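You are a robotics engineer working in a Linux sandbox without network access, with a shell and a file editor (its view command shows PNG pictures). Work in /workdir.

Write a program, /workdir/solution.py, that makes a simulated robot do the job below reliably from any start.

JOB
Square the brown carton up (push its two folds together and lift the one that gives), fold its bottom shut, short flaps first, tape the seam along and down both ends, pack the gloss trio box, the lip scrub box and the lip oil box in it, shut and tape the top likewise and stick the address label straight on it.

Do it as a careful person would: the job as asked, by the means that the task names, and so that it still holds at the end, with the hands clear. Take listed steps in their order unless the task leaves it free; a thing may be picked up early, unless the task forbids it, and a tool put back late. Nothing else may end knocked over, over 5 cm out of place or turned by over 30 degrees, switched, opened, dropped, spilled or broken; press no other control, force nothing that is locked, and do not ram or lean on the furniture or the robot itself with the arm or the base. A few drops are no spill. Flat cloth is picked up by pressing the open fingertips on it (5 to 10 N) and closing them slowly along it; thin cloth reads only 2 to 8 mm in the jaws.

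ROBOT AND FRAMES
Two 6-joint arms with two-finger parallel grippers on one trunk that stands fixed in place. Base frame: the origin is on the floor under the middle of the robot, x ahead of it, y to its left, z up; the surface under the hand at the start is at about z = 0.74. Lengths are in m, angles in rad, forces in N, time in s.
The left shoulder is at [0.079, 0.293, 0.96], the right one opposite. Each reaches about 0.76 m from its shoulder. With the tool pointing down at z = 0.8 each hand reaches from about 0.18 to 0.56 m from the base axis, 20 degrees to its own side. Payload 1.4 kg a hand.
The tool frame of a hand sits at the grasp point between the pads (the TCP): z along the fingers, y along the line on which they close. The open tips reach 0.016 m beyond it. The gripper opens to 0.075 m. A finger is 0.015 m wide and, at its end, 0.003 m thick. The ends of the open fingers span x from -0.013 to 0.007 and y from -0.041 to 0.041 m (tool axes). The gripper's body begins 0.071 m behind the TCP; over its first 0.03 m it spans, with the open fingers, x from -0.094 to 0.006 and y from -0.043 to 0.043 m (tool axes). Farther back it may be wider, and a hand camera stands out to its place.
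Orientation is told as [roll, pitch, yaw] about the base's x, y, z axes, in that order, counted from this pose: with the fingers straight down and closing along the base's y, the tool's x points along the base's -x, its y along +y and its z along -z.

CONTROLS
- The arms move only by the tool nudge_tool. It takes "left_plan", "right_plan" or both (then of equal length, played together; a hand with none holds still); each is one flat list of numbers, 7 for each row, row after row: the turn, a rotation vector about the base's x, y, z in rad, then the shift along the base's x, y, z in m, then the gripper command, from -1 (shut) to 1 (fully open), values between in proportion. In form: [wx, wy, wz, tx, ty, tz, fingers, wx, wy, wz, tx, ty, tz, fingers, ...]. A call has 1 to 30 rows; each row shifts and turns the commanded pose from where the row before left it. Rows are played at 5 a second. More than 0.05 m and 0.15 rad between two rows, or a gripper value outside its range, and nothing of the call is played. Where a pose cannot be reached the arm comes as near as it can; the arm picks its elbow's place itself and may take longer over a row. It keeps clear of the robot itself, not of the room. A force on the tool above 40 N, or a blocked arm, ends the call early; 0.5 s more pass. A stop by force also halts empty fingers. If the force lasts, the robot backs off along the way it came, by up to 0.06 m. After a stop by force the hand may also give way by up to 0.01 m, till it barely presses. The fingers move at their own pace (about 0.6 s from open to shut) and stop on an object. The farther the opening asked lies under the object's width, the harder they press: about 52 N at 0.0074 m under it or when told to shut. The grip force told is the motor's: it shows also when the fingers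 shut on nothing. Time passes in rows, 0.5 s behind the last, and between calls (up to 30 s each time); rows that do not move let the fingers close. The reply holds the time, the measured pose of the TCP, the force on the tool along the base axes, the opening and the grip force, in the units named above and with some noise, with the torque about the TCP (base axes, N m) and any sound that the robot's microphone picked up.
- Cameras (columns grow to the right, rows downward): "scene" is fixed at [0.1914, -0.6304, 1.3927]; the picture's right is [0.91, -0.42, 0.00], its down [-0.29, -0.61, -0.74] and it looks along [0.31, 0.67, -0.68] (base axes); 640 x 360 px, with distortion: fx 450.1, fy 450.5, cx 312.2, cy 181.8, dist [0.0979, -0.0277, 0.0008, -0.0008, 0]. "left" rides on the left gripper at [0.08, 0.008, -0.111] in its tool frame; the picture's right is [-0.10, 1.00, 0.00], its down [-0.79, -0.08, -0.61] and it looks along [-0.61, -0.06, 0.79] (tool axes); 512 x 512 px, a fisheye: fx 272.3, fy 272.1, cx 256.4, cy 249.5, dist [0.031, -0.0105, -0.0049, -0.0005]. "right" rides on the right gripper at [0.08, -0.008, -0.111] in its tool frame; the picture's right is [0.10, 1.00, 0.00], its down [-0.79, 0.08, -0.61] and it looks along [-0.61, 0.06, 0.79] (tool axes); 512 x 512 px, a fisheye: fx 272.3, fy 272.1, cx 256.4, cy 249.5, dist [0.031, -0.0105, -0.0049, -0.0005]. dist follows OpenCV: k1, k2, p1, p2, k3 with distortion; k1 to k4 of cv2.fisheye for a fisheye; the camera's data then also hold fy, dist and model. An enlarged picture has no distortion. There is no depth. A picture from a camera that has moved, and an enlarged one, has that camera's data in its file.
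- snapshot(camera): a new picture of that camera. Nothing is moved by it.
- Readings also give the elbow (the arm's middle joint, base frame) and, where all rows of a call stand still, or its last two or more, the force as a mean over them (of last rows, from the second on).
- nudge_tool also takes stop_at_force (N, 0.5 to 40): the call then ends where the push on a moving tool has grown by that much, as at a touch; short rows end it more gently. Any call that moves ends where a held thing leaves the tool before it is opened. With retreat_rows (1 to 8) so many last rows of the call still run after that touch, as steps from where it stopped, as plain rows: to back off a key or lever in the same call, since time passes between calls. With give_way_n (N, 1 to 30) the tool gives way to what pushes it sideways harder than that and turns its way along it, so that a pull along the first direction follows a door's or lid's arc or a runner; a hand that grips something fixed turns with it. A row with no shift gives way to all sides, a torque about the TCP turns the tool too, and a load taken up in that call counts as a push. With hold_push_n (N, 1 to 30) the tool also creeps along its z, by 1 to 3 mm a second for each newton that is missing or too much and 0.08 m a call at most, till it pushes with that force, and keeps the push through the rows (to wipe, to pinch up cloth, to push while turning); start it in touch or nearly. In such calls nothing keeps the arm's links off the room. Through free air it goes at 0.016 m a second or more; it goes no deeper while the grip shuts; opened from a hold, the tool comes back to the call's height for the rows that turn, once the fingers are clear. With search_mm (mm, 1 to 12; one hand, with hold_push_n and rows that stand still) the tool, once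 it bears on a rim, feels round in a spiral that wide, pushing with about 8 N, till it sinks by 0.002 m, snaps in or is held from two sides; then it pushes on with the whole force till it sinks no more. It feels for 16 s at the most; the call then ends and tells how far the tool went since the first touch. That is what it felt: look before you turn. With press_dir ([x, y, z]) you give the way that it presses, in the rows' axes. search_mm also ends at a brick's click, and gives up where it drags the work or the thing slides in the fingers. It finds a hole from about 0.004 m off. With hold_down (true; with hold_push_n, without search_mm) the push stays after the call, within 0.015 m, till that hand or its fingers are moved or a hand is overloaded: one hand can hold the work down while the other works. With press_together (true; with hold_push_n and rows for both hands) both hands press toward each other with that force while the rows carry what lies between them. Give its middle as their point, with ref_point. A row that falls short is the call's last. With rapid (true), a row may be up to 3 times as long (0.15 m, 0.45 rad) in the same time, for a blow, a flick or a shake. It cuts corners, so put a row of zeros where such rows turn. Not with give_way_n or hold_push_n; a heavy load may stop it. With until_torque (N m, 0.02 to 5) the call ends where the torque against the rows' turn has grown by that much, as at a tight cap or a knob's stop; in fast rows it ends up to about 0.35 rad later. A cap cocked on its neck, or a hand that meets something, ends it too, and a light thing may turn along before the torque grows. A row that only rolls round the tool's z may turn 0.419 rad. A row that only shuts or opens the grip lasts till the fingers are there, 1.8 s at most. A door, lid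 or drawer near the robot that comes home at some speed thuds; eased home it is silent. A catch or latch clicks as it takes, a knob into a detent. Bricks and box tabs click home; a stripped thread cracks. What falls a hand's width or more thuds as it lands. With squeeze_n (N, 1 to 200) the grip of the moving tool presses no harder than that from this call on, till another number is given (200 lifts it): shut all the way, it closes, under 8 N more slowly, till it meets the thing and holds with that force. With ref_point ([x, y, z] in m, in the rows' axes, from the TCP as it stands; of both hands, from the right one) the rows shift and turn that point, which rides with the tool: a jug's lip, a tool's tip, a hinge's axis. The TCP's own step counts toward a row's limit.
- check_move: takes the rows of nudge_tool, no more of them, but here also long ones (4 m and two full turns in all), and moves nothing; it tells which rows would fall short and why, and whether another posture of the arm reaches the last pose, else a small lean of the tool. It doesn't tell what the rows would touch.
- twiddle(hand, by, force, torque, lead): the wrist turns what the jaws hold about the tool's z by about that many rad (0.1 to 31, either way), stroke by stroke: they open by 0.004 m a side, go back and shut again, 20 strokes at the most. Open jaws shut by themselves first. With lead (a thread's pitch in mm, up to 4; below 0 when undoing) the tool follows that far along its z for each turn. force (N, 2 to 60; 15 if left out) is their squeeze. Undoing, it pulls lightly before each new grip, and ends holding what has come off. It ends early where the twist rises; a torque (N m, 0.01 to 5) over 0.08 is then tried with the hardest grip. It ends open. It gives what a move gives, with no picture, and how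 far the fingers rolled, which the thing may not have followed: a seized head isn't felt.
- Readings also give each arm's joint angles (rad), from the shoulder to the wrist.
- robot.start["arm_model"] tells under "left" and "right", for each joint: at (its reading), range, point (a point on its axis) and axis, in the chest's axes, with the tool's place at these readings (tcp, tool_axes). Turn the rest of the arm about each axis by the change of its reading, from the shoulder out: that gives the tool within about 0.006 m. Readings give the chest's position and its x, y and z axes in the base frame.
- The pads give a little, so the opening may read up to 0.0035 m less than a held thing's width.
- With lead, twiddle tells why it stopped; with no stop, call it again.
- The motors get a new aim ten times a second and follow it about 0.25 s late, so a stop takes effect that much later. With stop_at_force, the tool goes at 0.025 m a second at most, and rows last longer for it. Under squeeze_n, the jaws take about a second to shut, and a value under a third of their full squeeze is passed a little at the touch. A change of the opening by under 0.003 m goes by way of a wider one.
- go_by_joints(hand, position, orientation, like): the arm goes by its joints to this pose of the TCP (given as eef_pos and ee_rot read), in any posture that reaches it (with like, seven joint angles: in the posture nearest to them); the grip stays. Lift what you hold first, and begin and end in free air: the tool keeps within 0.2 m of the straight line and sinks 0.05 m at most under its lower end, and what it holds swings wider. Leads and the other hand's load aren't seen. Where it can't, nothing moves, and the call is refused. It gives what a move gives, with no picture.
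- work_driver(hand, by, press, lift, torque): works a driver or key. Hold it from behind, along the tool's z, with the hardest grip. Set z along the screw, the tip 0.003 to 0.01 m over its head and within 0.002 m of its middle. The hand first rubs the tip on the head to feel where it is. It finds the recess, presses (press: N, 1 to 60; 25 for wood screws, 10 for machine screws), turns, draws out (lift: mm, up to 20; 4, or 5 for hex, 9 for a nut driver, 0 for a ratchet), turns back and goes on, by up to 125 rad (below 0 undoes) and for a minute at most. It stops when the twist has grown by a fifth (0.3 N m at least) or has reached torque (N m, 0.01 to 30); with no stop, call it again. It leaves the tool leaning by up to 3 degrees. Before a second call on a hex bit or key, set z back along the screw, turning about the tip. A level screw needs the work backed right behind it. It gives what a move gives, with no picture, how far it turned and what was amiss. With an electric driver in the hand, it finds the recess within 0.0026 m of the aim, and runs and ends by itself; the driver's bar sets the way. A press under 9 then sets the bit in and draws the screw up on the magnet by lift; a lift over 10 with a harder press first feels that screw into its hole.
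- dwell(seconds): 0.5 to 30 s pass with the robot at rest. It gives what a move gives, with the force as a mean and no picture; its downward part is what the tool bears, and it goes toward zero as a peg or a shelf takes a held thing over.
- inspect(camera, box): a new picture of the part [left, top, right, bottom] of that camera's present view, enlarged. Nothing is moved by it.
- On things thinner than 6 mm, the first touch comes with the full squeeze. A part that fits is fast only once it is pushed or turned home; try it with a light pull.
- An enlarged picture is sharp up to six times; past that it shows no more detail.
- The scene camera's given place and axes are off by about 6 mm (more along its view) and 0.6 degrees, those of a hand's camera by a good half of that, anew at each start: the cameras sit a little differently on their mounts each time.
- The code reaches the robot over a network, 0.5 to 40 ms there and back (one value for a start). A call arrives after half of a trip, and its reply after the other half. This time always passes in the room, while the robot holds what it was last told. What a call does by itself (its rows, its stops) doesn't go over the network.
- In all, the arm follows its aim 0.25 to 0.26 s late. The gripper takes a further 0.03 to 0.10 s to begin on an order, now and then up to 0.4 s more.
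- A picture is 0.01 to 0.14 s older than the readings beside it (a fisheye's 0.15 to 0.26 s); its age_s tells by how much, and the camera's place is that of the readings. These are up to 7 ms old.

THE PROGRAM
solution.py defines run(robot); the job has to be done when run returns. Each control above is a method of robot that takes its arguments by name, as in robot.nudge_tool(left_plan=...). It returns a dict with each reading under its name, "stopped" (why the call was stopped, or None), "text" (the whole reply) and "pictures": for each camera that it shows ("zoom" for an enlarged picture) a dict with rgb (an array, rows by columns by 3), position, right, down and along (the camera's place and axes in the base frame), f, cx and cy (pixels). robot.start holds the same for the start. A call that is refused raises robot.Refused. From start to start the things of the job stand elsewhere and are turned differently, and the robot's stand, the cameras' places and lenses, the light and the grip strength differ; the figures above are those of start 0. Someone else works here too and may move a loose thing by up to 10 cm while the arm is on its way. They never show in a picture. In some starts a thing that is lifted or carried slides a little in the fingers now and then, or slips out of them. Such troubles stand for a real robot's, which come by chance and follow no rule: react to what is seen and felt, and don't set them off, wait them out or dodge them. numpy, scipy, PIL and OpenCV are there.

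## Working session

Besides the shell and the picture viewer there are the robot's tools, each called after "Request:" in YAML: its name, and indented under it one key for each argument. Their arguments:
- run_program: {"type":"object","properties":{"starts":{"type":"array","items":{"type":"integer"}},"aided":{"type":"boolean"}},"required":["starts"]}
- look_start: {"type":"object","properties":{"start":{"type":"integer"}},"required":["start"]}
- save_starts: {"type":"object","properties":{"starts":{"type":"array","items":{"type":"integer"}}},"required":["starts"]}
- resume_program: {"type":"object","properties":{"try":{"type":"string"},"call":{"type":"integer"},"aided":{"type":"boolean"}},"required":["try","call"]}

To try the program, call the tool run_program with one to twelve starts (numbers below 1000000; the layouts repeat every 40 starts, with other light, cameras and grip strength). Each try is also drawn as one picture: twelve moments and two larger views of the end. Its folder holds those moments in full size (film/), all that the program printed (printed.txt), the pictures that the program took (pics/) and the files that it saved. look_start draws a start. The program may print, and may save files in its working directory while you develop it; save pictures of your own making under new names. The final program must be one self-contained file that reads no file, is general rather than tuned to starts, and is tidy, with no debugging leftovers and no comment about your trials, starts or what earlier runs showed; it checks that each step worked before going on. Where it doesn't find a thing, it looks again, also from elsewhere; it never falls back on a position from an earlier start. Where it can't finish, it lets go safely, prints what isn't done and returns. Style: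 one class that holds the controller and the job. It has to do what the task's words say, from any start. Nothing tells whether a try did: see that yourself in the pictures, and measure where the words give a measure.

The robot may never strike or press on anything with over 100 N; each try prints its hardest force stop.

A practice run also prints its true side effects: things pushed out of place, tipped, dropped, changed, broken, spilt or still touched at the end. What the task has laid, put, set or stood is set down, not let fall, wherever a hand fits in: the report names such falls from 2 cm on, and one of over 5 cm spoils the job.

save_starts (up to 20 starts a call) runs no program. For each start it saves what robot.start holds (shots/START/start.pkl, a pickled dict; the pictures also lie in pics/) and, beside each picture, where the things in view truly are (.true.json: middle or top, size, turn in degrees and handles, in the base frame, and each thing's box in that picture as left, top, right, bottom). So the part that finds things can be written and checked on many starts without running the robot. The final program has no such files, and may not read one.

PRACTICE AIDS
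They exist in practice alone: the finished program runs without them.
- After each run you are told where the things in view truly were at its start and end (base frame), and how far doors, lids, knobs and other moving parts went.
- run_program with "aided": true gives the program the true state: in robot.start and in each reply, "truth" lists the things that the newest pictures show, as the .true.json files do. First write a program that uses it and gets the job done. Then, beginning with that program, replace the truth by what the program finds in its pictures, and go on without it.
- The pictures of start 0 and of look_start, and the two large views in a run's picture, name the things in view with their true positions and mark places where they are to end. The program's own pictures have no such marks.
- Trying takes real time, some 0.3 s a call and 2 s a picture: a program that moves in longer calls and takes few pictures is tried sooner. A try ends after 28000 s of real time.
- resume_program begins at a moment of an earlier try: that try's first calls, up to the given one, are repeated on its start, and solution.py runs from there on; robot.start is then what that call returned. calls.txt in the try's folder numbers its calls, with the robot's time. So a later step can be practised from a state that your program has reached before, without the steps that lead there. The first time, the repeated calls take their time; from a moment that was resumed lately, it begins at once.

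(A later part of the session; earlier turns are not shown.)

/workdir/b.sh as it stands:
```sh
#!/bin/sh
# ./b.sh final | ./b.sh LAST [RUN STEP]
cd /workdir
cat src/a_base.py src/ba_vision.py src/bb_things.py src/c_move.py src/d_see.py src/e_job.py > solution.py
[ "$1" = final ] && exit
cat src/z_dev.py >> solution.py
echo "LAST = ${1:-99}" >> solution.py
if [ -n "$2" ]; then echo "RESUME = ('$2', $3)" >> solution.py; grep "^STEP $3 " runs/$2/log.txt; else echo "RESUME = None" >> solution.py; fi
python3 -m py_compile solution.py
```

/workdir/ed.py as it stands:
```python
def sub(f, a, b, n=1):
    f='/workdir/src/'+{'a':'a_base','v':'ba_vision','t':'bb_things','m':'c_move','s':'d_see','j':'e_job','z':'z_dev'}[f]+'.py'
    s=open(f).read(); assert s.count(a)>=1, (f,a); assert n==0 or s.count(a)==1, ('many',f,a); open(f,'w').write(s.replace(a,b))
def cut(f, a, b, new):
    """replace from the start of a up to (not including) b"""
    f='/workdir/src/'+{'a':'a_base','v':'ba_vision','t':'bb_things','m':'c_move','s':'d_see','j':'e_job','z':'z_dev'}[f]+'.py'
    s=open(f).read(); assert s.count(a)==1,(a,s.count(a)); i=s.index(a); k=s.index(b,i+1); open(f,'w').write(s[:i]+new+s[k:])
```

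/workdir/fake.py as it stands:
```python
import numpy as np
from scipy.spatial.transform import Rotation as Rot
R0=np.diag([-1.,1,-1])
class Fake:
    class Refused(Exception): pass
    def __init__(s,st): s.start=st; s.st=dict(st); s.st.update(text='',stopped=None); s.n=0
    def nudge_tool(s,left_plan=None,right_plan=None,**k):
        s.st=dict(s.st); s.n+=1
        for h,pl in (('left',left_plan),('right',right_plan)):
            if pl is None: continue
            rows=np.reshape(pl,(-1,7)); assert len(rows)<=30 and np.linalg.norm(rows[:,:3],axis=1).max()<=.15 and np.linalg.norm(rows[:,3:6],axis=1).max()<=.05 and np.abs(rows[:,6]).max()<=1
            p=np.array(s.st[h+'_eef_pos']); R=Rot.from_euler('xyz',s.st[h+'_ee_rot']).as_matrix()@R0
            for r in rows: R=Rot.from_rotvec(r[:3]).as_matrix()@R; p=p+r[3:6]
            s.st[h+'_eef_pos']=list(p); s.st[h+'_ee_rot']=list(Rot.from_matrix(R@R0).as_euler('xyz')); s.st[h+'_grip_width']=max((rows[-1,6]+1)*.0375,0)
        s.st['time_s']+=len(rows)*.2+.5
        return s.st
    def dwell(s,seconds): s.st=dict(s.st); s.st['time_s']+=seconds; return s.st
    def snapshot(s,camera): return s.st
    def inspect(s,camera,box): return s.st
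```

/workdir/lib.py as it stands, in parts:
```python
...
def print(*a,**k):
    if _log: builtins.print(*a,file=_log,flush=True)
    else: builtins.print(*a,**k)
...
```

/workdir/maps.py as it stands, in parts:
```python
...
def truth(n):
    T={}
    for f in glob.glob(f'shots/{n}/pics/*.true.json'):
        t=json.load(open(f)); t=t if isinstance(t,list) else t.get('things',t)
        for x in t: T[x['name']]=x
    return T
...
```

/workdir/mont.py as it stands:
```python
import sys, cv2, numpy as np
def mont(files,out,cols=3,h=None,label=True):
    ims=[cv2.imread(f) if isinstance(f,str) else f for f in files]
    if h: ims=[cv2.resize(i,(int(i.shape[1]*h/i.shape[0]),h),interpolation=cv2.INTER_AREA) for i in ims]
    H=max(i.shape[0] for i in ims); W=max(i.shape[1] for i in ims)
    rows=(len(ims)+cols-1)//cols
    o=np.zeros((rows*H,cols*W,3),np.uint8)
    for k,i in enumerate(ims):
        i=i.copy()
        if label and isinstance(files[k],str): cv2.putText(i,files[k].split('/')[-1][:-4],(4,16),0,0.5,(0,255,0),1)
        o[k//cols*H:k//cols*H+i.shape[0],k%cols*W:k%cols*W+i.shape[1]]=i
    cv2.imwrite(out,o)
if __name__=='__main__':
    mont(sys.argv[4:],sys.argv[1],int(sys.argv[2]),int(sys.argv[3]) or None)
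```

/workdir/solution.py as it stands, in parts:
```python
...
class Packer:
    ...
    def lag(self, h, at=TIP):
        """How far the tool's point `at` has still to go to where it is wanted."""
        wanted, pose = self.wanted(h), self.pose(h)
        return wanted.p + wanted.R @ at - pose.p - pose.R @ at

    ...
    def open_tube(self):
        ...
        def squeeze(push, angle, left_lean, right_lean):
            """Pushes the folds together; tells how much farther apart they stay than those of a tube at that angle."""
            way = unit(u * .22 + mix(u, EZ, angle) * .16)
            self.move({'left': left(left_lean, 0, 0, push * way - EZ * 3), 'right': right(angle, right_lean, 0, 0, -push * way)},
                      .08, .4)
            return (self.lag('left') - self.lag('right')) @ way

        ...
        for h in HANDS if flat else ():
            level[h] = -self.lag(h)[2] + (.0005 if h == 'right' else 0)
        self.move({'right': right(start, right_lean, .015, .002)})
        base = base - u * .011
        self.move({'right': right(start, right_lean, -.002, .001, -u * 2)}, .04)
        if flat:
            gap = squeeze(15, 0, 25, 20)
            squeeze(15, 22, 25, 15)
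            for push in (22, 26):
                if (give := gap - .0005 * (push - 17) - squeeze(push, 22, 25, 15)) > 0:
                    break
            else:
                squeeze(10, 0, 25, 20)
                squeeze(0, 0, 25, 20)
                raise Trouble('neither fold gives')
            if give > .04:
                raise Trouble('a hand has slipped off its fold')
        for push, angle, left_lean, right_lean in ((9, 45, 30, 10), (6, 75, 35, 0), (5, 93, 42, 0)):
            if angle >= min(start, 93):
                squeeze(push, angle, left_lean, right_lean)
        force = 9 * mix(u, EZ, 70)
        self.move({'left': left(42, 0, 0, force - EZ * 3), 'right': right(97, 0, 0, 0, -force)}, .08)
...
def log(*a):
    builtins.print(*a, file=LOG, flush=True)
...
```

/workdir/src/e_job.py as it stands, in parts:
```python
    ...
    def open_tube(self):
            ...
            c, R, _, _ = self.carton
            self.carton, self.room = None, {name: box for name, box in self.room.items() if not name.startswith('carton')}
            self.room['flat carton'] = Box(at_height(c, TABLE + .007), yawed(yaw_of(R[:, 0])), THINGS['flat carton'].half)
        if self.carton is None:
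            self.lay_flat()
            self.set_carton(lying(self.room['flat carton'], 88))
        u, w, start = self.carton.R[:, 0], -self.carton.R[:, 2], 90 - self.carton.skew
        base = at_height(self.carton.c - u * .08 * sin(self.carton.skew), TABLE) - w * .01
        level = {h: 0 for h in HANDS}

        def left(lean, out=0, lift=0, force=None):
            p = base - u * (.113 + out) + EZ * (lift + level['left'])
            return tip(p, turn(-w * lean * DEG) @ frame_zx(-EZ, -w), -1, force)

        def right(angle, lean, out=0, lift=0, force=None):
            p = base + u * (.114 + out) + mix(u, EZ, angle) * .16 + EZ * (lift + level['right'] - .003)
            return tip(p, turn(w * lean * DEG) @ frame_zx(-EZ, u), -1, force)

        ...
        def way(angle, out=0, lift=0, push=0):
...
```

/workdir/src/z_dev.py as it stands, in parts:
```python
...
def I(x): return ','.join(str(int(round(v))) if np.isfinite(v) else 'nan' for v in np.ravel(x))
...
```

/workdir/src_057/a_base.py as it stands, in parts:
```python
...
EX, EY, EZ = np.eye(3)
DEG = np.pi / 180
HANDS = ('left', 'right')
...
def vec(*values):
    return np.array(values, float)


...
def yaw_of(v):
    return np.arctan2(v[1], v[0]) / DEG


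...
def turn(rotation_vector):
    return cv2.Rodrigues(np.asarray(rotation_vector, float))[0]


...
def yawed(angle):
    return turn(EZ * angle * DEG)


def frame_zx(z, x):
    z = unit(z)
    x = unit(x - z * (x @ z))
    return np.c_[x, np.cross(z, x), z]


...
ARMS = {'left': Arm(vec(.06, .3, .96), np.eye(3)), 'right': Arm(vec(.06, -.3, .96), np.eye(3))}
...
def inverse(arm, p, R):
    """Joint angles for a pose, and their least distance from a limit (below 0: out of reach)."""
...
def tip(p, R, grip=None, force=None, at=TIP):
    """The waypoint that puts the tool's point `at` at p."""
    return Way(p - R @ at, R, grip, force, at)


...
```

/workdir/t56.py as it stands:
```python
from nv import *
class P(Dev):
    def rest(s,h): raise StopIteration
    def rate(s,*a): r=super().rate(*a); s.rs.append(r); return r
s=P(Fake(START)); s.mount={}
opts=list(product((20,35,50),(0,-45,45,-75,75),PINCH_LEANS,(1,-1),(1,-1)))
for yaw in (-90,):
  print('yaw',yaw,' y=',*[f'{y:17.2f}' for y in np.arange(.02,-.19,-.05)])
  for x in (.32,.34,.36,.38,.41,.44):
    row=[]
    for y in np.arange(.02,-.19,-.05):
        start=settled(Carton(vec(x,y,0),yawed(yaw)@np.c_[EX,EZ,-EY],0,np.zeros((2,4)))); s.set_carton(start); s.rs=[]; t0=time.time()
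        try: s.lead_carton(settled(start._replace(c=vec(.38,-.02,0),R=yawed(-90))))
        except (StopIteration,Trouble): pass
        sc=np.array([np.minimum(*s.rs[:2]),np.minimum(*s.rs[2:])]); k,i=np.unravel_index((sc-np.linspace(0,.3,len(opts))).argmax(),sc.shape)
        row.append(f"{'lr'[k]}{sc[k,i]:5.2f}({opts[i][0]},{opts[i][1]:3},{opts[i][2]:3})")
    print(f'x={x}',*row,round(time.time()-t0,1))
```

View /workdir/v/m.png

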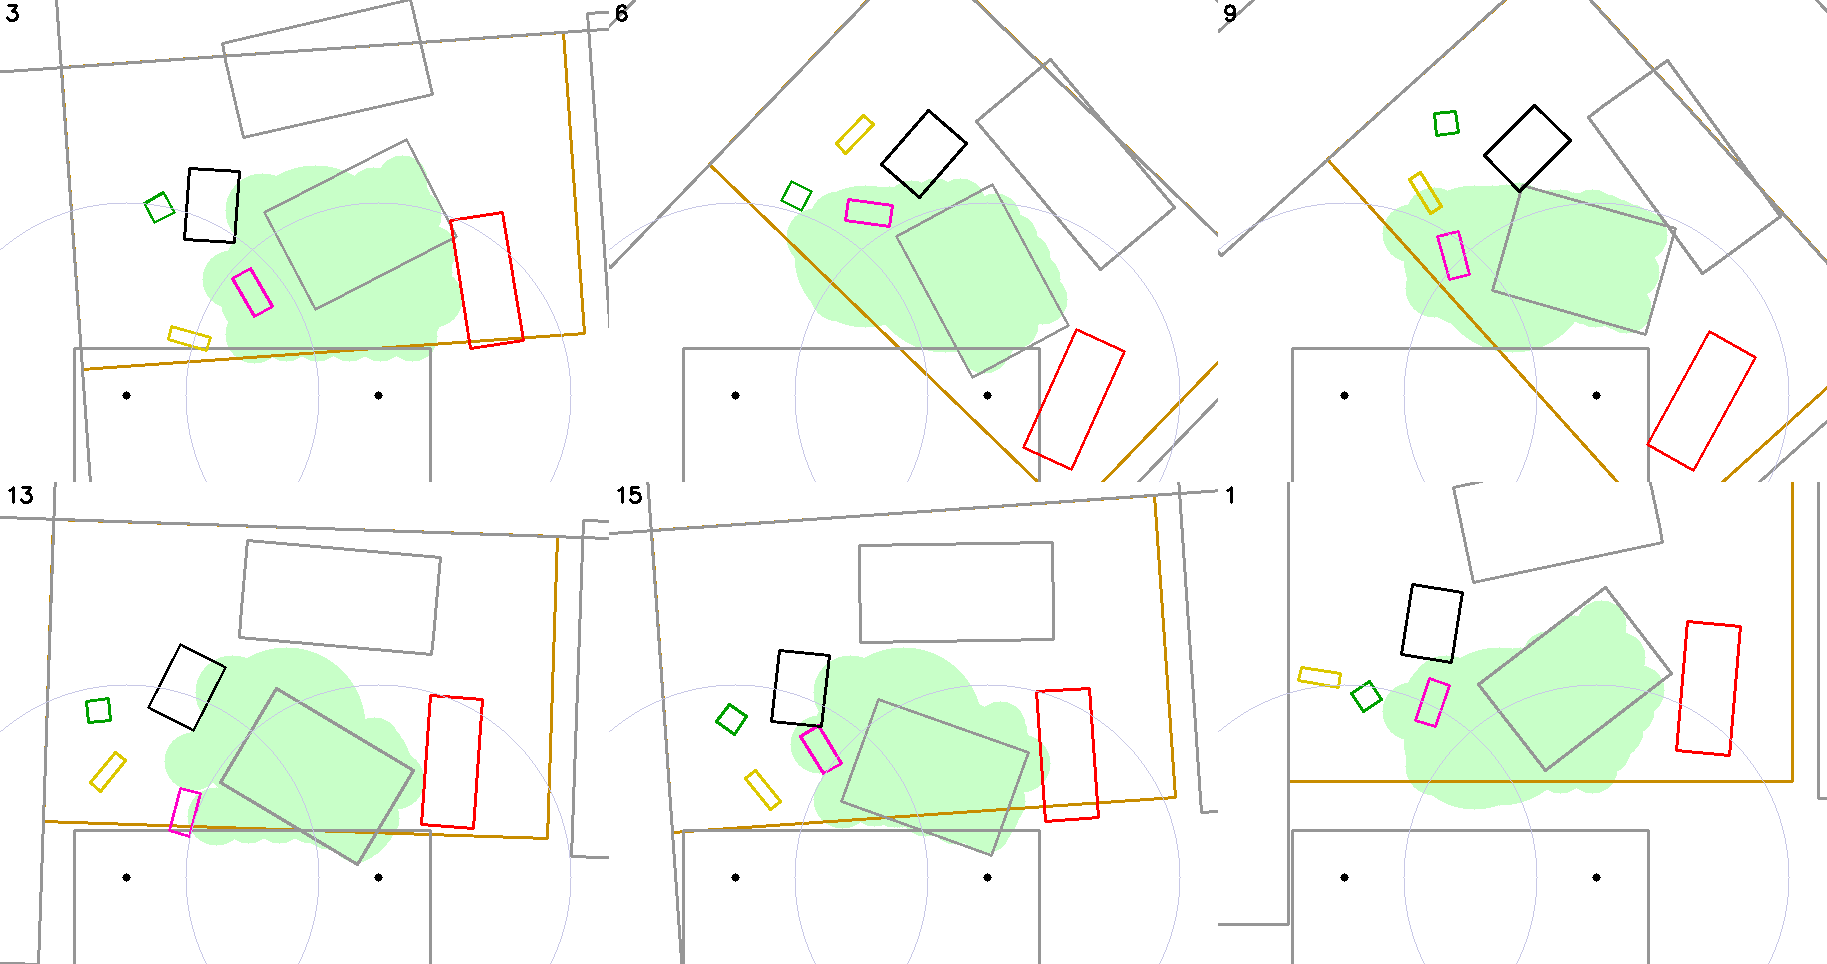

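```bash
cd /workdir && python3 - <<'E'
from ed import *
sub('j','''        level = {h: 0 for h in HANDS}
''','''        level, roll = {h: 0 for h in HANDS}, max(-20 - yaw_of(base + u * .3 - ARMS['right'].root), 0)
''')
sub('j','''turn(w * lean * DEG) @ frame_zx(-EZ, u), -1, force)''','''turn(w * lean * DEG) @ frame_zx(-EZ, u) @ yawed(roll), -1, force)''')
E
./b.sh 3; cat > t60.py <<'E'
from nv import *
for y in (-.14,-.24):
  for roll in (0,15,-15):
    u,w=vec(0,-1,0),EX; p=vec(.29,y-.225,.75); way=tip(p,turn(w*20*DEG)@frame_zx(-EZ,u)@yawed(roll),-1)
    print(y,roll,I(inverse(ARMS['right'],way.p,way.R)[0]/DEG))
E
python3 t60.py; timeout 500 python3 t56.py; cat nv.py | head -20
```

```text
-0.14 0 -21,18,138,31,71,-112
-0.14 15 -20,20,136,31,71,-96
-0.14 -15 -22,17,141,30,71,-128
-0.24 0 -39,27,124,42,75,-131
-0.24 15 -38,29,121,42,74,-115
-0.24 -15 -41,26,126,41,75,-147
yaw -90  y=              0.02             -0.03             -0.08             -0.13             -0.18
x=0.32 r 0.89(50,  0,-45) l 0.88(50,  0, 45) l 0.88(50,  0, 45) l 0.88(50,  0, 45) l 0.88(50,  0, 45) 0.5
x=0.34 r 0.89(50,  0,-45) l 0.88(50,  0, 45) l 1.00(50,  0, 60) l 1.00(50,  0, 60) l 1.00(50,  0, 60) 0.5
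x=0.36 r 0.89(50,  0,-45) l 0.88(50,  0, 45) l 1.00(50,  0, 60) l 1.00(50,  0, 60) l 1.00(50,  0, 60) 0.4
x=0.38 r 0.83(35,  0,-45) l 0.83(35,  0, 45) l 1.00(50,  0, 60) l 1.00(50,  0, 60) l 1.00(50,  0, 60) 0.3
x=0.41 r 0.89(35,  0,-45) l 1.00(50,  0, 60) l 1.00(50,  0, 60) l 1.00(35,-45, 60) l 1.00(35,-45, 60) 0.2
x=0.44 r 0.89(20,  0,-45) l 0.88(20,  0, 45) l 0.88(20,  0, 45) l 0.88(20,  0, 45) l 1.00(20,-45, 60) 0.3
"""dev helpers on the new sources"""
import sys,os,glob,pickle,json,re
SRC=''.join(open('/workdir/src/'+f).read() for f in sorted(os.listdir('/workdir/src')) if f[0] in 'abcdez' and f.endswith('.py'))
exec(compile(SRC,'ALL','exec'))
from mont import mont
from fake import Fake
START=pickle.load(open('/workdir/shots/0/start.pkl','rb'))
def load(f,cls=None):
    """-> packer in the state of that picture, the view, the saved dict"""
    f=f[:-4] if f.endswith(('.png','.pkl')) else f
    d=unplain(pickle.load(open(f+'.pkl','rb'))); d['rgb']=cv2.imread(f+'.png')[:,:,::-1].copy(); im=np.log(d['rgb'].astype(np.float32)+8)
    im[np.unpackbits(d['blind']).reshape(512,512)>0]=np.nan; s=(cls or Dev)(Fake(START)); s.__dict__.update(d['state']); d['name']=f
    return s,d['view']._replace(image=im),d
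def pic(run,n): return glob.glob(f'/workdir/runs/{run}/{n:03d}_?.png')[0]
def dots(im,cam,P,col=(0,255,0),k=1,r=.8):
    for q in project(cam,P): cv2.circle(im,tuple(np.round(((q+.5)*k-.5)*16).astype(int)),int(r*16),col,-1,cv2.LINE_AA,4)
```

```bash
cd /workdir && cat > x2.py <<'E'
s=open('solution.py').read()
a=s.index("            for push in (22, 26):\n"); b=s.index("            else:\n                squeeze(10, 0, 25, 20)")
s=s[:a]+'''            combos = [(22, 25, 15), (22, 8, 15), (22, 17, 15), (22, 35, 15), (22, 25, 5), (22, 25, 26), (10, 25, 15), (40, 25, 15), (22, 15, 26)]
            order = np.random.default_rng(int(abs(self.robot.start['left_eef_pos'][0]) * 1e5)).permutation(len(combos))
            for push, k in product((14, 17, 20, 23, 26), order):
                give = gap - .0005 * (push - 17) - squeeze(push, *combos[k])
                bw = self.robot.truth['brown carton back wall']['now']
                log('   sweep', push, combos[k], round(give * 1e3, 1), round(bw, 2), I(self.lag('left') * 1e3), I(self.lag('right') * 1e3))
                if bw < 172:
                    give = 0
                    break
'''+s[b:]
open('solution.py','w').write(s)
E
./b.sh 3 && python3 x2.py && python3 -m py_compile solution.py
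```

```text
(no output)
```

Request:
run_program:
  starts: [295,335,300,332,339,283,321,293]
  aided: true

```text
start 295: the program ran to its end; ended at 392 s after 174 calls; force stops 0; side effects: none; picture: runs/060_start295/film.png
truly, at the start (base frame, m): brown carton middle [0.325, -0.1, 0.742], turned -110.0 degrees; gloss trio box middle [0.364, 0.097, 0.753], turned 31.0 degrees; brown carton inside top [0.283, -0.085, 0.823], turned -110.0 degrees; lip scrub box middle [0.436, 0.309, 0.76], turned -126.0 degrees; lip oil box middle [0.268, 0.234, 0.756], turned -141.0 degrees; address label middle [0.484, 0.148, 0.815], turned -96.0 degrees; brown carton left wall middle [0.335, -0.071, 0.748], turned to 2.0 degrees (shut 90.0, open 0.0); brown carton left bottom flap middle [0.253, -0.042, 0.748], turned to 0.0 degrees (shut 90.0, open 0.0); brown carton left top flap middle [0.417, -0.101, 0.748], turned to 0.0 degrees (shut 90.0, open 0.0); brown carton front bottom flap middle [0.239, -0.069, 0.742], turned to 0.0 degrees (shut 90.0, open 0.0); brown carton front top flap middle [0.411, -0.131, 0.742], turned to 0.0 degrees (shut 90.0, open 0.0); label feeder middle [0.51, 0.145, 0.777], turned -96.0 degrees; brown carton back wall middle [0.271, -0.25, 0.751], turned to 178.0 degrees (shut 90.0, open 0.0); brown carton back bottom flap middle [0.185, -0.22, 0.751], turned to 0.0 degrees (shut 90.0, open 0.0); brown carton back top flap middle [0.357, -0.281, 0.751], turned to 0.0 degrees (shut 90.0, open 0.0); brown carton right wall middle [0.261, -0.279, 0.745], turned to 2.0 degrees (shut 90.0, open 0.0)
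truly, at the end (base frame, m): brown carton middle [0.309, -0.062, 0.871], turned -90.0 degrees; gloss trio box middle [0.352, 0.249, 0.753], turned -10.0 degrees; brown carton inside top [0.39, -0.062, 0.916], turned -90.0 degrees; lip scrub box middle [0.436, 0.309, 0.76], turned -126.0 degrees; lip oil box middle [0.197, 0.292, 0.756], turned -144.0 degrees; address label middle [0.484, 0.148, 0.815], turned -96.0 degrees; brown carton right bottom flap middle [0.39, -0.188, 0.959], turned to -0.0 degrees (shut 90.0, open 0.0); brown carton left bottom flap middle [0.389, 0.036, 0.959], turned to 0.0 degrees (shut 90.0, open 0.0); red tape gun middle [0.352, -0.491, 0.769], turned 4.0 degrees; brown carton right wall middle [0.39, -0.188, 0.871], turned to 79.8 degrees (shut 90.0, open 0.0); brown carton left wall middle [0.389, 0.036, 0.871], turned to 79.8 degrees (shut 90.0, open 0.0); brown carton right top flap middle [0.39, -0.188, 0.784], turned to -0.0 degrees (shut 90.0, open 0.0); label feeder middle [0.51, 0.145, 0.777], turned -96.0 degrees; brown carton left top flap middle [0.389, 0.036, 0.784], turned to 0.0 degrees (shut 90.0, open 0.0); brown carton front bottom flap middle [0.309, -0.062, 0.963], turned to 0.2 degrees (shut 90.0, open 0.0); brown carton back bottom flap middle [0.469, -0.089, 0.963], turned to 1.3 degrees (shut 90.0, open 0.0)
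truly, parts that move: brown carton left wall turns from 90 (shut) to 0 (open) degrees: 2 at the start, 2 to 135 on the way, 79.8 at the end; brown carton left bottom flap turns from 90 (shut) to 0 (open) degrees: 0 at the start, 0 to 0 on the way, 0 at the end; brown carton left top flap turns from 90 (shut) to 0 (open) degrees: 0 at the start, 0 to 0 on the way, 0 at the end; brown carton front bottom flap turns from 90 (shut) to 0 (open) degrees: 0 at the start, 0 to 0.2 on the way, 0.2 at the end; brown carton front top flap turns from 90 (shut) to 0 (open) degrees: 0 at the start, 0 to 3.8 on the way, 1.4 at the end; brown carton back wall turns from 90 (shut) to 0 (open) degrees: 178 at the start, 45 to 178 on the way, 100.2 at the end; brown carton back bottom flap turns from 90 (shut) to 0 (open) degrees: 0 at the start, -5.3 to 2.2 on the way, 1.3 at the end; brown carton back top flap turns from 90 (shut) to 0 (open) degrees: 0 at the start, -0.2 to 0 on the way, -0.2 at the end

start 335: the program ran to its end; ended at 710 s after 311 calls; force stops 1, the hardest at 40 N; side effects: none; picture: runs/060_start335/film.png
truly, at the start (base frame, m): gloss trio box middle [0.364, 0.097, 0.753], turned 31.0 degrees; brown carton inside top [0.283, -0.085, 0.823], turned -110.0 degrees; lip scrub box middle [0.436, 0.309, 0.76], turned -126.0 degrees; lip oil box middle [0.268, 0.234, 0.756], turned -141.0 degrees; address label middle [0.484, 0.148, 0.815], turned -96.0 degrees; brown carton left bottom flap middle [0.253, -0.042, 0.748], turned to 0.0 degrees (shut 90.0, open 0.0); brown carton front bottom flap middle [0.239, -0.069, 0.742], turned to 0.0 degrees (shut 90.0, open 0.0); brown carton left wall middle [0.335, -0.071, 0.748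], turned to 2.0 degrees (shut 90.0, open 0.0); brown carton left top flap middle [0.417, -0.101, 0.748], turned to 0.0 degrees (shut 90.0, open 0.0); brown carton front top flap middle [0.411, -0.131, 0.742], turned to 0.0 degrees (shut 90.0, open 0.0); brown carton back bottom flap middle [0.185, -0.22, 0.751], turned to 0.0 degrees (shut 90.0, open 0.0); brown carton back wall middle [0.271, -0.25, 0.751], turned to 178.0 degrees (shut 90.0, open 0.0); brown carton right wall middle [0.261, -0.279, 0.745], turned to 2.0 degrees (shut 90.0, open 0.0); brown carton back top flap middle [0.357, -0.281, 0.751], turned to 0.0 degrees (shut 90.0, open 0.0); label feeder middle [0.51, 0.145, 0.777], turned -96.0 degrees; brown carton right top flap middle [0.343, -0.308, 0.745], turned to -0.0 degrees (shut 90.0, open 0.0)
truly, at the end (base frame, m): brown carton middle [0.312, -0.074, 0.871], turned -90.0 degrees; brown carton inside top [0.394, -0.074, 0.916], turned -90.0 degrees; lip oil box middle [0.268, 0.234, 0.756], turned -141.0 degrees; address label middle [0.484, 0.148, 0.815], turned -96.0 degrees; brown carton right bottom flap middle [0.395, -0.191, 0.959], turned to 1.4 degrees (shut 90.0, open 0.0); brown carton left bottom flap middle [0.393, 0.032, 0.959], turned to -0.3 degrees (shut 90.0, open 0.0); brown carton right wall middle [0.395, -0.192, 0.871], turned to 85.4 degrees (shut 90.0, open 0.0); red tape gun middle [0.352, -0.491, 0.769], turned 4.0 degrees; brown carton left wall middle [0.393, 0.032, 0.871], turned to 85.4 degrees (shut 90.0, open 0.0); brown carton right top flap middle [0.395, -0.192, 0.784], turned to 0.1 degrees (shut 90.0, open 0.0); brown carton front bottom flap middle [0.313, -0.074, 0.963], turned to 1.0 degrees (shut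 90.0, open 0.0); label feeder middle [0.51, 0.145, 0.777], turned -96.0 degrees; brown carton left top flap middle [0.393, 0.031, 0.784], turned to 1.2 degrees (shut 90.0, open 0.0); brown carton back bottom flap middle [0.476, -0.086, 0.963], turned to -0.9 degrees (shut 90.0, open 0.0); brown carton back wall middle [0.476, -0.086, 0.871], turned to 94.6 degrees (shut 90.0, open 0.0); brown carton front top flap middle [0.313, -0.074, 0.78], turned to 1.3 degrees (shut 90.0, open 0.0)
truly, parts that move: brown carton left bottom flap turns from 90 (shut) to 0 (open) degrees: 0 at the start, -0.7 to 0.1 on the way, -0.3 at the end; brown carton front bottom flap turns from 90 (shut) to 0 (open) degrees: 0 at the start, 0 to 2 on the way, 1 at the end; brown carton left wall turns from 90 (shut) to 0 (open) degrees: 2 at the start, 2 to 135 on the way, 85.4 at the end; brown carton left top flap turns from 90 (shut) to 0 (open) degrees: 0 at the start, -0.4 to 1.3 on the way, 1.2 at the end; brown carton front top flap turns from 90 (shut) to 0 (open) degrees: 0 at the start, 0 to 1.3 on the way, 1.3 at the end; brown carton back bottom flap turns from 90 (shut) to 0 (open) degrees: 0 at the start, -2 to 0 on the way, -0.9 at the end; brown carton back wall turns from 90 (shut) to 0 (open) degrees: 178 at the start, 45 to 178 on the way, 94.6 at the end; brown carton right wall turns from 90 (shut) to 0 (open) degrees: 2 at the start, 2 to 135 on the way, 85.4 at the end
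Trying to square the carton up: neither fold gives.
Trying to square the carton up: a move was stopped (stopped in row 7 (right hand): the force on the tool passed its limit at 40 N (the readings are from after the stop); the commanded pose is now the measured one).

start 300: the program ran to its end; ended at 404 s after 188 calls; force stops 0; side effects: none; picture: runs/060_start300/film.png
truly, at the start (base frame, m): brown carton middle [0.41, -0.14, 0.742], turned -65.0 degrees; gloss trio box middle [0.302, 0.124, 0.753], turned -69.0 degrees; brown carton inside top [0.37, -0.159, 0.823], turned -65.0 degrees; lip scrub box middle [0.426, 0.282, 0.76], turned 23.0 degrees; lip oil box middle [0.414, 0.069, 0.756], turned -133.0 degrees; address label middle [0.579, 0.173, 0.815], turned -73.0 degrees; brown carton left bottom flap middle [0.318, -0.15, 0.748], turned to 0.0 degrees (shut 90.0, open 0.0); brown carton front bottom flap middle [0.327, -0.179, 0.742], turned to 0.0 degrees (shut 90.0, open 0.0); brown carton left wall middle [0.397, -0.113, 0.748], turned to 2.0 degrees (shut 90.0, open 0.0); brown carton back bottom flap middle [0.395, -0.324, 0.751], turned to 0.0 degrees (shut 90.0, open 0.0); brown carton back wall middle [0.477, -0.285, 0.751], turned to 178.0 degrees (shut 90.0, open 0.0); brown carton left top flap middle [0.477, -0.076, 0.748], turned to 0.0 degrees (shut 90.0, open 0.0); brown carton front top flap middle [0.493, -0.102, 0.742], turned to 0.0 degrees (shut 90.0, open 0.0); brown carton back top flap middle [0.56, -0.247, 0.751], turned to 0.0 degrees (shut 90.0, open 0.0); label feeder middle [0.604, 0.18, 0.777], turned -73.0 degrees; red tape gun middle [0.424, -0.561, 0.769], turned 26.0 degrees
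truly, at the end (base frame, m): brown carton middle [0.313, 0.0, 0.871], turned -90.0 degrees; gloss trio box middle [0.317, 0.264, 0.753], turned -8.0 degrees; brown carton inside top [0.394, 0.0, 0.916], turned -90.0 degrees; lip scrub box middle [0.426, 0.282, 0.76], turned 23.0 degrees; lip oil box middle [0.348, 0.333, 0.756], turned 6.0 degrees; address label middle [0.579, 0.173, 0.815], turned -73.0 degrees; brown carton left bottom flap middle [0.394, 0.104, 0.959], turned to -0.0 degrees (shut 90.0, open 0.0); brown carton left wall middle [0.394, 0.104, 0.871], turned to 84.2 degrees (shut 90.0, open 0.0); brown carton front bottom flap middle [0.313, 0.0, 0.963], turned to 0.4 degrees (shut 90.0, open 0.0); brown carton left top flap middle [0.394, 0.103, 0.784], turned to 0.3 degrees (shut 90.0, open 0.0); brown carton right bottom flap middle [0.394, -0.12, 0.959], turned to 0.0 degrees (shut 90.0, open 0.0); red tape gun middle [0.424, -0.561, 0.769], turned 26.0 degrees; brown carton right wall middle [0.394, -0.12, 0.871], turned to 84.2 degrees (shut 90.0, open 0.0); brown carton back bottom flap middle [0.474, -0.016, 0.963], turned to 1.4 degrees (shut 90.0, open 0.0); brown carton back wall middle [0.476, -0.016, 0.871], turned to 95.8 degrees (shut 90.0, open 0.0); brown carton front top flap middle [0.314, 0.0, 0.78], turned to 1.3 degrees (shut 90.0, open 0.0)
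truly, parts that move: brown carton left bottom flap turns from 90 (shut) to 0 (open) degrees: 0 at the start, 0 to 0 on the way, -0 at the end; brown carton front bottom flap turns from 90 (shut) to 0 (open) degrees: 0 at the start, 0 to 0.4 on the way, 0.4 at the end; brown carton left wall turns from 90 (shut) to 0 (open) degrees: 2 at the start, 2 to 135 on the way, 84.2 at the end; brown carton back bottom flap turns from 90 (shut) to 0 (open) degrees: 0 at the start, -1.3 to 1.8 on the way, 1.4 at the end; brown carton back wall turns from 90 (shut) to 0 (open) degrees: 178 at the start, 45 to 178 on the way, 95.8 at the end; brown carton left top flap turns from 90 (shut) to 0 (open) degrees: 0 at the start, 0 to 0.3 on the way, 0.3 at the end; brown carton front top flap turns from 90 (shut) to 0 (open) degrees: 0 at the start, 0 to 1.3 on the way, 1.3 at the end; brown carton back top flap turns from 90 (shut) to 0 (open) degrees: 0 at the start, 0 to 1.5 on the way, 1.5 at the end

start 332: the program ran to its end; ended at 412 s after 178 calls; force stops 0; side effects: none; picture: runs/060_start332/film.png
truly, at the start (base frame, m): gloss trio box middle [0.253, -0.016, 0.753], turned -151.0 degrees; brown carton inside top [0.426, -0.106, 0.823], turned -125.0 degrees; lip scrub box middle [0.378, 0.294, 0.76], turned 49.0 degrees; lip oil box middle [0.533, 0.29, 0.756], turned 59.0 degrees; address label middle [0.537, 0.074, 0.815], turned -78.0 degrees; brown carton back bottom flap middle [0.296, -0.21, 0.751], turned to 0.0 degrees (shut 90.0, open 0.0); brown carton front bottom flap middle [0.388, -0.079, 0.742], turned to 0.0 degrees (shut 90.0, open 0.0); brown carton left bottom flap middle [0.408, -0.056, 0.748], turned to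 0.0 degrees (shut 90.0, open 0.0); brown carton right bottom flap middle [0.282, -0.237, 0.745], turned to -0.0 degrees (shut 90.0, open 0.0); brown carton back wall middle [0.371, -0.262, 0.751], turned to 178.0 degrees (shut 90.0, open 0.0); brown carton left wall middle [0.48, -0.106, 0.748], turned to 2.0 degrees (shut 90.0, open 0.0); brown carton right wall middle [0.354, -0.287, 0.745], turned to 2.0 degrees (shut 90.0, open 0.0); brown carton back top flap middle [0.446, -0.314, 0.751], turned to 0.0 degrees (shut 90.0, open 0.0); brown carton front top flap middle [0.538, -0.183, 0.742], turned to 0.0 degrees (shut 90.0, open 0.0); brown carton left top flap middle [0.552, -0.156, 0.748], turned to 0.0 degrees (shut 90.0, open 0.0); brown carton right top flap middle [0.426, -0.337, 0.745], turned to -0.0 degrees (shut 90.0, open 0.0)
truly, at the end (base frame, m): brown carton middle [0.286, -0.1, 0.871], turned -90.0 degrees; gloss trio box middle [0.305, 0.21, 0.753], turned 159.0 degrees; brown carton inside top [0.368, -0.101, 0.916], turned -90.0 degrees; lip scrub box middle [0.378, 0.294, 0.76], turned 49.0 degrees; lip oil box middle [0.533, 0.29, 0.756], turned 59.0 degrees; address label middle [0.537, 0.074, 0.815], turned -78.0 degrees; brown carton right bottom flap middle [0.367, -0.223, 0.959], turned to -0.0 degrees (shut 90.0, open 0.0); brown carton right wall middle [0.367, -0.223, 0.871], turned to 82.0 degrees (shut 90.0, open 0.0); brown carton left bottom flap middle [0.367, 0.0, 0.959], turned to -0.0 degrees (shut 90.0, open 0.0); brown carton right top flap middle [0.367, -0.223, 0.784], turned to -0.0 degrees (shut 90.0, open 0.0); brown carton front bottom flap middle [0.287, -0.1, 0.963], turned to 1.0 degrees (shut 90.0, open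 0.0); brown carton left wall middle [0.367, 0.0, 0.871], turned to 82.0 degrees (shut 90.0, open 0.0); red tape gun middle [0.406, -0.567, 0.769], turned 6.0 degrees; brown carton back bottom flap middle [0.448, -0.123, 0.963], turned to 0.5 degrees (shut 90.0, open 0.0); brown carton back wall middle [0.448, -0.123, 0.871], turned to 98.0 degrees (shut 90.0, open 0.0); brown carton left top flap middle [0.367, 0.0, 0.784], turned to 0.9 degrees (shut 90.0, open 0.0)
truly, parts that move: brown carton back bottom flap turns from 90 (shut) to 0 (open) degrees: 0 at the start, -1.9 to 2.3 on the way, 0.5 at the end; brown carton front bottom flap turns from 90 (shut) to 0 (open) degrees: 0 at the start, 0 to 1 on the way, 1 at the end; brown carton left bottom flap turns from 90 (shut) to 0 (open) degrees: 0 at the start, 0 to 0 on the way, -0 at the end; brown carton right bottom flap turns from 90 (shut) to 0 (open) degrees: -0 at the start, -0 to -0 on the way, -0 at the end; brown carton back wall turns from 90 (shut) to 0 (open) degrees: 178 at the start, 45 to 178 on the way, 98 at the end; brown carton left wall turns from 90 (shut) to 0 (open) degrees: 2 at the start, 2 to 135 on the way, 82 at the end; brown carton right wall turns from 90 (shut) to 0 (open) degrees: 2 at the start, 2 to 135 on the way, 82 at the end; brown carton back top flap turns from 90 (shut) to 0 (open) degrees: 0 at the start, 0 to 1.1 on the way, 1.1 at the end

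start 339: the program ran to its end; ended at 328 s after 154 calls; force stops 0; side effects: none; picture: runs/060_start339/film.png
truly, at the start (base frame, m): brown carton middle [0.415, -0.136, 0.742], turned -84.0 degrees; gloss trio box middle [0.317, 0.209, 0.753], turned 23.0 degrees; brown carton inside top [0.371, -0.14, 0.823], turned -84.0 degrees; lip scrub box middle [0.55, 0.323, 0.76], turned 13.0 degrees; lip oil box middle [0.592, 0.201, 0.756], turned 9.0 degrees; address label middle [0.586, 0.092, 0.815], turned -91.0 degrees; brown carton left bottom flap middle [0.325, -0.115, 0.748], turned to 0.0 degrees (shut 90.0, open 0.0); brown carton front bottom flap middle [0.324, -0.145, 0.742], turned to 0.0 degrees (shut 90.0, open 0.0); brown carton left wall middle [0.412, -0.106, 0.748], turned to 2.0 degrees (shut 90.0, open 0.0); brown carton left top flap middle [0.499, -0.097, 0.748], turned to 0.0 degrees (shut 90.0, open 0.0); brown carton front top flap middle [0.506, -0.126, 0.742], turned to 0.0 degrees (shut 90.0, open 0.0); brown carton back bottom flap middle [0.341, -0.304, 0.751], turned to 0.0 degrees (shut 90.0, open 0.0); brown carton back wall middle [0.432, -0.295, 0.751], turned to 178.0 degrees (shut 90.0, open 0.0); brown carton right bottom flap middle [0.348, -0.334, 0.745], turned to -0.0 degrees (shut 90.0, open 0.0); brown carton right wall middle [0.435, -0.325, 0.745], turned to 2.0 degrees (shut 90.0, open 0.0); brown carton back top flap middle [0.522, -0.285, 0.751], turned to 0.0 degrees (shut 90.0, open 0.0)
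truly, at the end (base frame, m): brown carton middle [0.308, -0.055, 0.871], turned -91.0 degrees; gloss trio box middle [0.317, 0.209, 0.753], turned 23.0 degrees; brown carton inside top [0.39, -0.055, 0.916], turned -91.0 degrees; lip oil box middle [0.592, 0.201, 0.756], turned 9.0 degrees; address label middle [0.586, 0.092, 0.815], turned -91.0 degrees; brown carton left bottom flap middle [0.39, 0.043, 0.959], turned to -0.0 degrees (shut 90.0, open 0.0); brown carton right bottom flap middle [0.387, -0.18, 0.959], turned to 0.0 degrees (shut 90.0, open 0.0); brown carton left wall middle [0.39, 0.043, 0.871], turned to 80.5 degrees (shut 90.0, open 0.0); brown carton right wall middle [0.387, -0.18, 0.871], turned to 80.5 degrees (shut 90.0, open 0.0); brown carton left top flap middle [0.39, 0.043, 0.784], turned to 0.4 degrees (shut 90.0, open 0.0); brown carton right top flap middle [0.387, -0.18, 0.784], turned to 0.0 degrees (shut 90.0, open 0.0); brown carton front bottom flap middle [0.308, -0.055, 0.963], turned to 0.1 degrees (shut 90.0, open 0.0); red tape gun middle [0.478, -0.604, 0.769], turned 13.0 degrees; brown carton back bottom flap middle [0.469, -0.082, 0.963], turned to -0.2 degrees (shut 90.0, open 0.0); brown carton back wall middle [0.469, -0.082, 0.871], turned to 99.5 degrees (shut 90.0, open 0.0); brown carton front top flap middle [0.309, -0.055, 0.78], turned to 1.3 degrees (shut 90.0, open 0.0)
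truly, parts that move: brown carton left bottom flap turns from 90 (shut) to 0 (open) degrees: 0 at the start, 0 to 0 on the way, -0 at the end; brown carton front bottom flap turns from 90 (shut) to 0 (open) degrees: 0 at the start, 0 to 0.1 on the way, 0.1 at the end; brown carton left wall turns from 90 (shut) to 0 (open) degrees: 2 at the start, 2 to 135 on the way, 80.5 at the end; brown carton left top flap turns from 90 (shut) to 0 (open) degrees: 0 at the start, 0 to 0.4 on the way, 0.4 at the end; brown carton front top flap turns from 90 (shut) to 0 (open) degrees: 0 at the start, 0 to 1.3 on the way, 1.3 at the end; brown carton back bottom flap turns from 90 (shut) to 0 (open) degrees: 0 at the start, -0.5 to 0.1 on the way, -0.2 at the end; brown carton back wall turns from 90 (shut) to 0 (open) degrees: 178 at the start, 45 to 178 on the way, 99.5 at the end; brown carton right bottom flap turns from 90 (shut) to 0 (open) degrees: -0 at the start, -0 to -0 on the way, 0 at the end

start 283: the program ran to its end; ended at 547 s after 228 calls; force stops 0; side effects: none; picture: runs/060_start283/film.png
truly, at the start (base frame, m): brown carton middle [0.43, -0.187, 0.742], turned -63.0 degrees; gloss trio box middle [0.305, 0.0, 0.753], turned 30.0 degrees; brown carton inside top [0.391, -0.207, 0.823], turned -63.0 degrees; lip scrub box middle [0.507, 0.222, 0.76], turned 118.0 degrees; lip oil box middle [0.195, 0.151, 0.756], turned -105.0 degrees; address label middle [0.486, 0.099, 0.815], turned -94.0 degrees; brown carton left bottom flap middle [0.339, -0.2, 0.748], turned to 0.0 degrees (shut 90.0, open 0.0); brown carton front bottom flap middle [0.349, -0.229, 0.742], turned to 0.0 degrees (shut 90.0, open 0.0); brown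 carton left wall middle [0.417, -0.16, 0.748], turned to 2.0 degrees (shut 90.0, open 0.0); label feeder middle [0.512, 0.097, 0.777], turned -94.0 degrees; brown carton left top flap middle [0.494, -0.12, 0.748], turned to 0.0 degrees (shut 90.0, open 0.0); brown carton front top flap middle [0.512, -0.145, 0.742], turned to 0.0 degrees (shut 90.0, open 0.0); brown carton back bottom flap middle [0.423, -0.371, 0.751], turned to 0.0 degrees (shut 90.0, open 0.0); brown carton back wall middle [0.504, -0.329, 0.751], turned to 178.0 degrees (shut 90.0, open 0.0); brown carton right bottom flap middle [0.44, -0.396, 0.745], turned to -0.0 degrees (shut 90.0, open 0.0); brown carton right wall middle [0.518, -0.356, 0.745], turned to 2.0 degrees (shut 90.0, open 0.0)
truly, at the end (base frame, m): brown carton middle [0.306, -0.128, 0.871], turned -89.0 degrees; gloss trio box middle [0.342, 0.265, 0.753], turned 173.0 degrees; brown carton inside top [0.387, -0.126, 0.916], turned -89.0 degrees; lip scrub box middle [0.507, 0.222, 0.76], turned 118.0 degrees; lip oil box middle [0.195, 0.151, 0.756], turned -105.0 degrees; address label middle [0.486, 0.099, 0.815], turned -94.0 degrees; brown carton right bottom flap middle [0.389, -0.249, 0.959], turned to 0.4 degrees (shut 90.0, open 0.0); brown carton right wall middle [0.389, -0.25, 0.871], turned to 81.8 degrees (shut 90.0, open 0.0); brown carton front bottom flap middle [0.306, -0.128, 0.963], turned to 0.9 degrees (shut 90.0, open 0.0); brown carton right top flap middle [0.389, -0.25, 0.784], turned to -0.4 degrees (shut 90.0, open 0.0); red tape gun middle [0.333, -0.558, 0.769], turned 9.0 degrees; brown carton back bottom flap middle [0.467, -0.147, 0.963], turned to 1.0 degrees (shut 90.0, open 0.0); brown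 carton left bottom flap middle [0.385, -0.026, 0.959], turned to 0.2 degrees (shut 90.0, open 0.0); brown carton back wall middle [0.468, -0.147, 0.871], turned to 98.2 degrees (shut 90.0, open 0.0); brown carton left wall middle [0.385, -0.026, 0.871], turned to 81.8 degrees (shut 90.0, open 0.0); brown carton front top flap middle [0.307, -0.128, 0.78], turned to 1.5 degrees (shut 90.0, open 0.0)
truly, parts that move: brown carton left bottom flap turns from 90 (shut) to 0 (open) degrees: 0 at the start, -0.8 to 0.2 on the way, 0.2 at the end; brown carton front bottom flap turns from 90 (shut) to 0 (open) degrees: 0 at the start, 0 to 1.3 on the way, 0.9 at the end; brown carton left wall turns from 90 (shut) to 0 (open) degrees: 2 at the start, 2 to 135 on the way, 81.8 at the end; brown carton left top flap turns from 90 (shut) to 0 (open) degrees: 0 at the start, 0 to 0.2 on the way, 0.2 at the end; brown carton front top flap turns from 90 (shut) to 0 (open) degrees: 0 at the start, 0 to 9 on the way, 1.5 at the end; brown carton back bottom flap turns from 90 (shut) to 0 (open) degrees: 0 at the start, -4.8 to 13.6 on the way, 1 at the end; brown carton back wall turns from 90 (shut) to 0 (open) degrees: 178 at the start, 45 to 178 on the way, 98.2 at the end; brown carton right bottom flap turns from 90 (shut) to 0 (open) degrees: -0 at the start, -0 to 0.5 on the way, 0.4 at the end

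start 321: the program ran to its end; ended at 830 s after 279 calls; force stops 0; side effects: none; picture: runs/060_start321/film.png
truly, at the start (base frame, m): brown carton middle [0.484, -0.186, 0.742], turned -53.0 degrees; gloss trio box middle [0.476, 0.091, 0.753], turned -19.0 degrees; brown carton inside top [0.448, -0.213, 0.823], turned -53.0 degrees; lip scrub box middle [0.491, 0.247, 0.76], turned -56.0 degrees; lip oil box middle [0.536, 0.359, 0.756], turned -99.0 degrees; address label middle [0.639, 0.096, 0.815], turned -99.0 degrees; brown carton left bottom flap middle [0.396, -0.216, 0.748], turned to 0.0 degrees (shut 90.0, open 0.0); brown carton left wall middle [0.465, -0.162, 0.748], turned to 2.0 degrees (shut 90.0, open 0.0); brown carton front bottom flap middle [0.411, -0.242, 0.742], turned to 0.0 degrees (shut 90.0, open 0.0); brown carton left top flap middle [0.535, -0.109, 0.748], turned to 0.0 degrees (shut 90.0, open 0.0); brown carton front top flap middle [0.556, -0.131, 0.742], turned to 0.0 degrees (shut 90.0, open 0.0); label feeder middle [0.664, 0.092, 0.777], turned -99.0 degrees; brown carton back bottom flap middle [0.508, -0.369, 0.751], turned to 0.0 degrees (shut 90.0, open 0.0); brown carton back wall middle [0.581, -0.313, 0.751], turned to 178.0 degrees (shut 90.0, open 0.0); brown carton back top flap middle [0.653, -0.258, 0.751], turned to 0.0 degrees (shut 90.0, open 0.0)
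truly, at the end (base frame, m): brown carton middle [0.664, -0.215, 0.904], turned -145.0 degrees; gloss trio box middle [0.351, 0.266, 0.753], turned -8.0 degrees; lip scrub box middle [0.491, 0.247, 0.76], turned -56.0 degrees; lip oil box middle [0.536, 0.359, 0.756], turned -99.0 degrees; address label middle [0.639, 0.096, 0.815], turned -99.0 degrees; brown carton right top flap middle [0.512, -0.216, 0.823], turned to -0.8 degrees (shut 90.0, open 0.0); brown carton right wall middle [0.563, -0.287, 0.823], turned to 81.2 degrees (shut 90.0, open 0.0); brown carton right bottom flap middle [0.614, -0.358, 0.823], turned to 0.9 degrees (shut 90.0, open 0.0); red tape gun middle [0.509, -0.567, 0.769], turned -5.0 degrees; brown carton front top flap middle [0.611, -0.141, 0.903], turned to 1.1 degrees (shut 90.0, open 0.0); brown carton front bottom flap middle [0.717, -0.29, 0.904], turned to -0.6 degrees (shut 90.0, open 0.0)
truly, parts that move: brown carton left bottom flap turns from 90 (shut) to 0 (open) degrees: 0 at the start, -7.3 to 1.5 on the way, 1.5 at the end; brown carton left wall turns from 90 (shut) to 0 (open) degrees: 2 at the start, 2 to 135 on the way, 81.2 at the end; brown carton front bottom flap turns from 90 (shut) to 0 (open) degrees: 0 at the start, -0.6 to 10.3 on the way, -0.6 at the end; brown carton left top flap turns from 90 (shut) to 0 (open) degrees: 0 at the start, -7.1 to 1.4 on the way, -0.5 at the end; brown carton front top flap turns from 90 (shut) to 0 (open) degrees: 0 at the start, 0 to 7 on the way, 1.1 at the end; brown carton back bottom flap turns from 90 (shut) to 0 (open) degrees: 0 at the start, -11.1 to 3.9 on the way, 1.1 at the end; brown carton back wall turns from 90 (shut) to 0 (open) degrees: 178 at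 the start, 45 to 178 on the way, 98.8 at the end; brown carton back top flap turns from 90 (shut) to 0 (open) degrees: 0 at the start, -6.5 to 7.8 on the way, 1 at the end
Trying to stand the carton bottom up: the carton is not seen clearly.
Trying to stand the carton bottom up: the hand does not get to the flap.
Trying to stand the carton bottom up: the hands find no way to lead the carton.
Trying to stand the carton bottom up: the hands find no way to lead the carton.
Not done: stand the carton bottom up

start 293: the program ran to its end; ended at 392 s after 171 calls; force stops 0; side effects: none; picture: runs/060_start293/film.png
truly, at the start (base frame, m): brown carton middle [0.342, -0.084, 0.742], turned -121.0 degrees; gloss trio box middle [0.215, 0.161, 0.753], turned 165.0 degrees; brown carton inside top [0.303, -0.061, 0.823], turned -121.0 degrees; lip scrub box middle [0.457, 0.366, 0.76], turned -174.0 degrees; lip oil box middle [0.311, 0.344, 0.756], turned 140.0 degrees; address label middle [0.489, 0.167, 0.815], turned -117.0 degrees; brown carton left wall middle [0.357, -0.058, 0.748], turned to 2.0 degrees (shut 90.0, open 0.0); brown carton left bottom flap middle [0.282, -0.013, 0.748], turned to 0.0 degrees (shut 90.0, open 0.0); brown carton front bottom flap middle [0.263, -0.037, 0.742], turned to 0.0 degrees (shut 90.0, open 0.0); brown carton left top flap middle [0.432, -0.103, 0.748], turned to 0.0 degrees (shut 90.0, open 0.0); brown carton front top flap middle [0.42, -0.131, 0.742], turned to 0.0 degrees (shut 90.0, open 0.0); brown carton back wall middle [0.26, -0.221, 0.751], turned to 178.0 degrees (shut 90.0, open 0.0); brown carton back bottom flap middle [0.181, -0.174, 0.751], turned to 0.0 degrees (shut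 90.0, open 0.0); brown carton back top flap middle [0.338, -0.268, 0.751], turned to 0.0 degrees (shut 90.0, open 0.0); brown carton right wall middle [0.244, -0.247, 0.745], turned to 2.0 degrees (shut 90.0, open 0.0); brown carton right top flap middle [0.319, -0.292, 0.745], turned to -0.0 degrees (shut 90.0, open 0.0)
truly, at the end (base frame, m): brown carton middle [0.317, -0.037, 0.871], turned -90.0 degrees; gloss trio box middle [0.393, 0.269, 0.753], turned 64.0 degrees; brown carton inside top [0.399, -0.037, 0.916], turned -90.0 degrees; lip scrub box middle [0.457, 0.366, 0.76], turned -174.0 degrees; lip oil box middle [0.311, 0.344, 0.756], turned 140.0 degrees; address label middle [0.489, 0.167, 0.815], turned -117.0 degrees; brown carton left bottom flap middle [0.398, 0.061, 0.959], turned to 0.0 degrees (shut 90.0, open 0.0); red tape gun middle [0.335, -0.475, 0.769], turned -4.0 degrees; brown carton left wall middle [0.398, 0.061, 0.871], turned to 80.0 degrees (shut 90.0, open 0.0); brown carton right bottom flap middle [0.397, -0.162, 0.959], turned to -0.0 degrees (shut 90.0, open 0.0); brown carton right wall middle [0.397, -0.162, 0.871], turned to 80.0 degrees (shut 90.0, open 0.0); brown carton front bottom flap middle [0.317, -0.037, 0.963], turned to 0.1 degrees (shut 90.0, open 0.0); brown carton left top flap middle [0.398, 0.061, 0.784], turned to 0.4 degrees (shut 90.0, open 0.0); label feeder middle [0.513, 0.156, 0.777], turned -117.0 degrees; brown carton right top flap middle [0.397, -0.162, 0.784], turned to -0.0 degrees (shut 90.0, open 0.0); brown carton back bottom flap middle [0.477, -0.065, 0.963], turned to 1.0 degrees (shut 90.0, open 0.0)
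truly, parts that move: brown carton left wall turns from 90 (shut) to 0 (open) degrees: 2 at the start, 2 to 135 on the way, 80 at the end; brown carton left bottom flap turns from 90 (shut) to 0 (open) degrees: 0 at the start, 0 to 0 on the way, 0 at the end; brown carton front bottom flap turns from 90 (shut) to 0 (open) degrees: 0 at the start, 0 to 0.1 on the way, 0.1 at the end; brown carton left top flap turns from 90 (shut) to 0 (open) degrees: 0 at the start, 0 to 1.1 on the way, 0.4 at the end; brown carton front top flap turns from 90 (shut) to 0 (open) degrees: 0 at the start, 0 to 1.4 on the way, 1.4 at the end; brown carton back wall turns from 90 (shut) to 0 (open) degrees: 178 at the start, 45 to 178 on the way, 100 at the end; brown carton back bottom flap turns from 90 (shut) to 0 (open) degrees: 0 at the start, -1.4 to 4.3 on the way, 1 at the end; brown carton back top flap turns from 90 (shut) to 0 (open) degrees: 0 at the start, -1.1 to 0 on the way, -0.9 at the end
```

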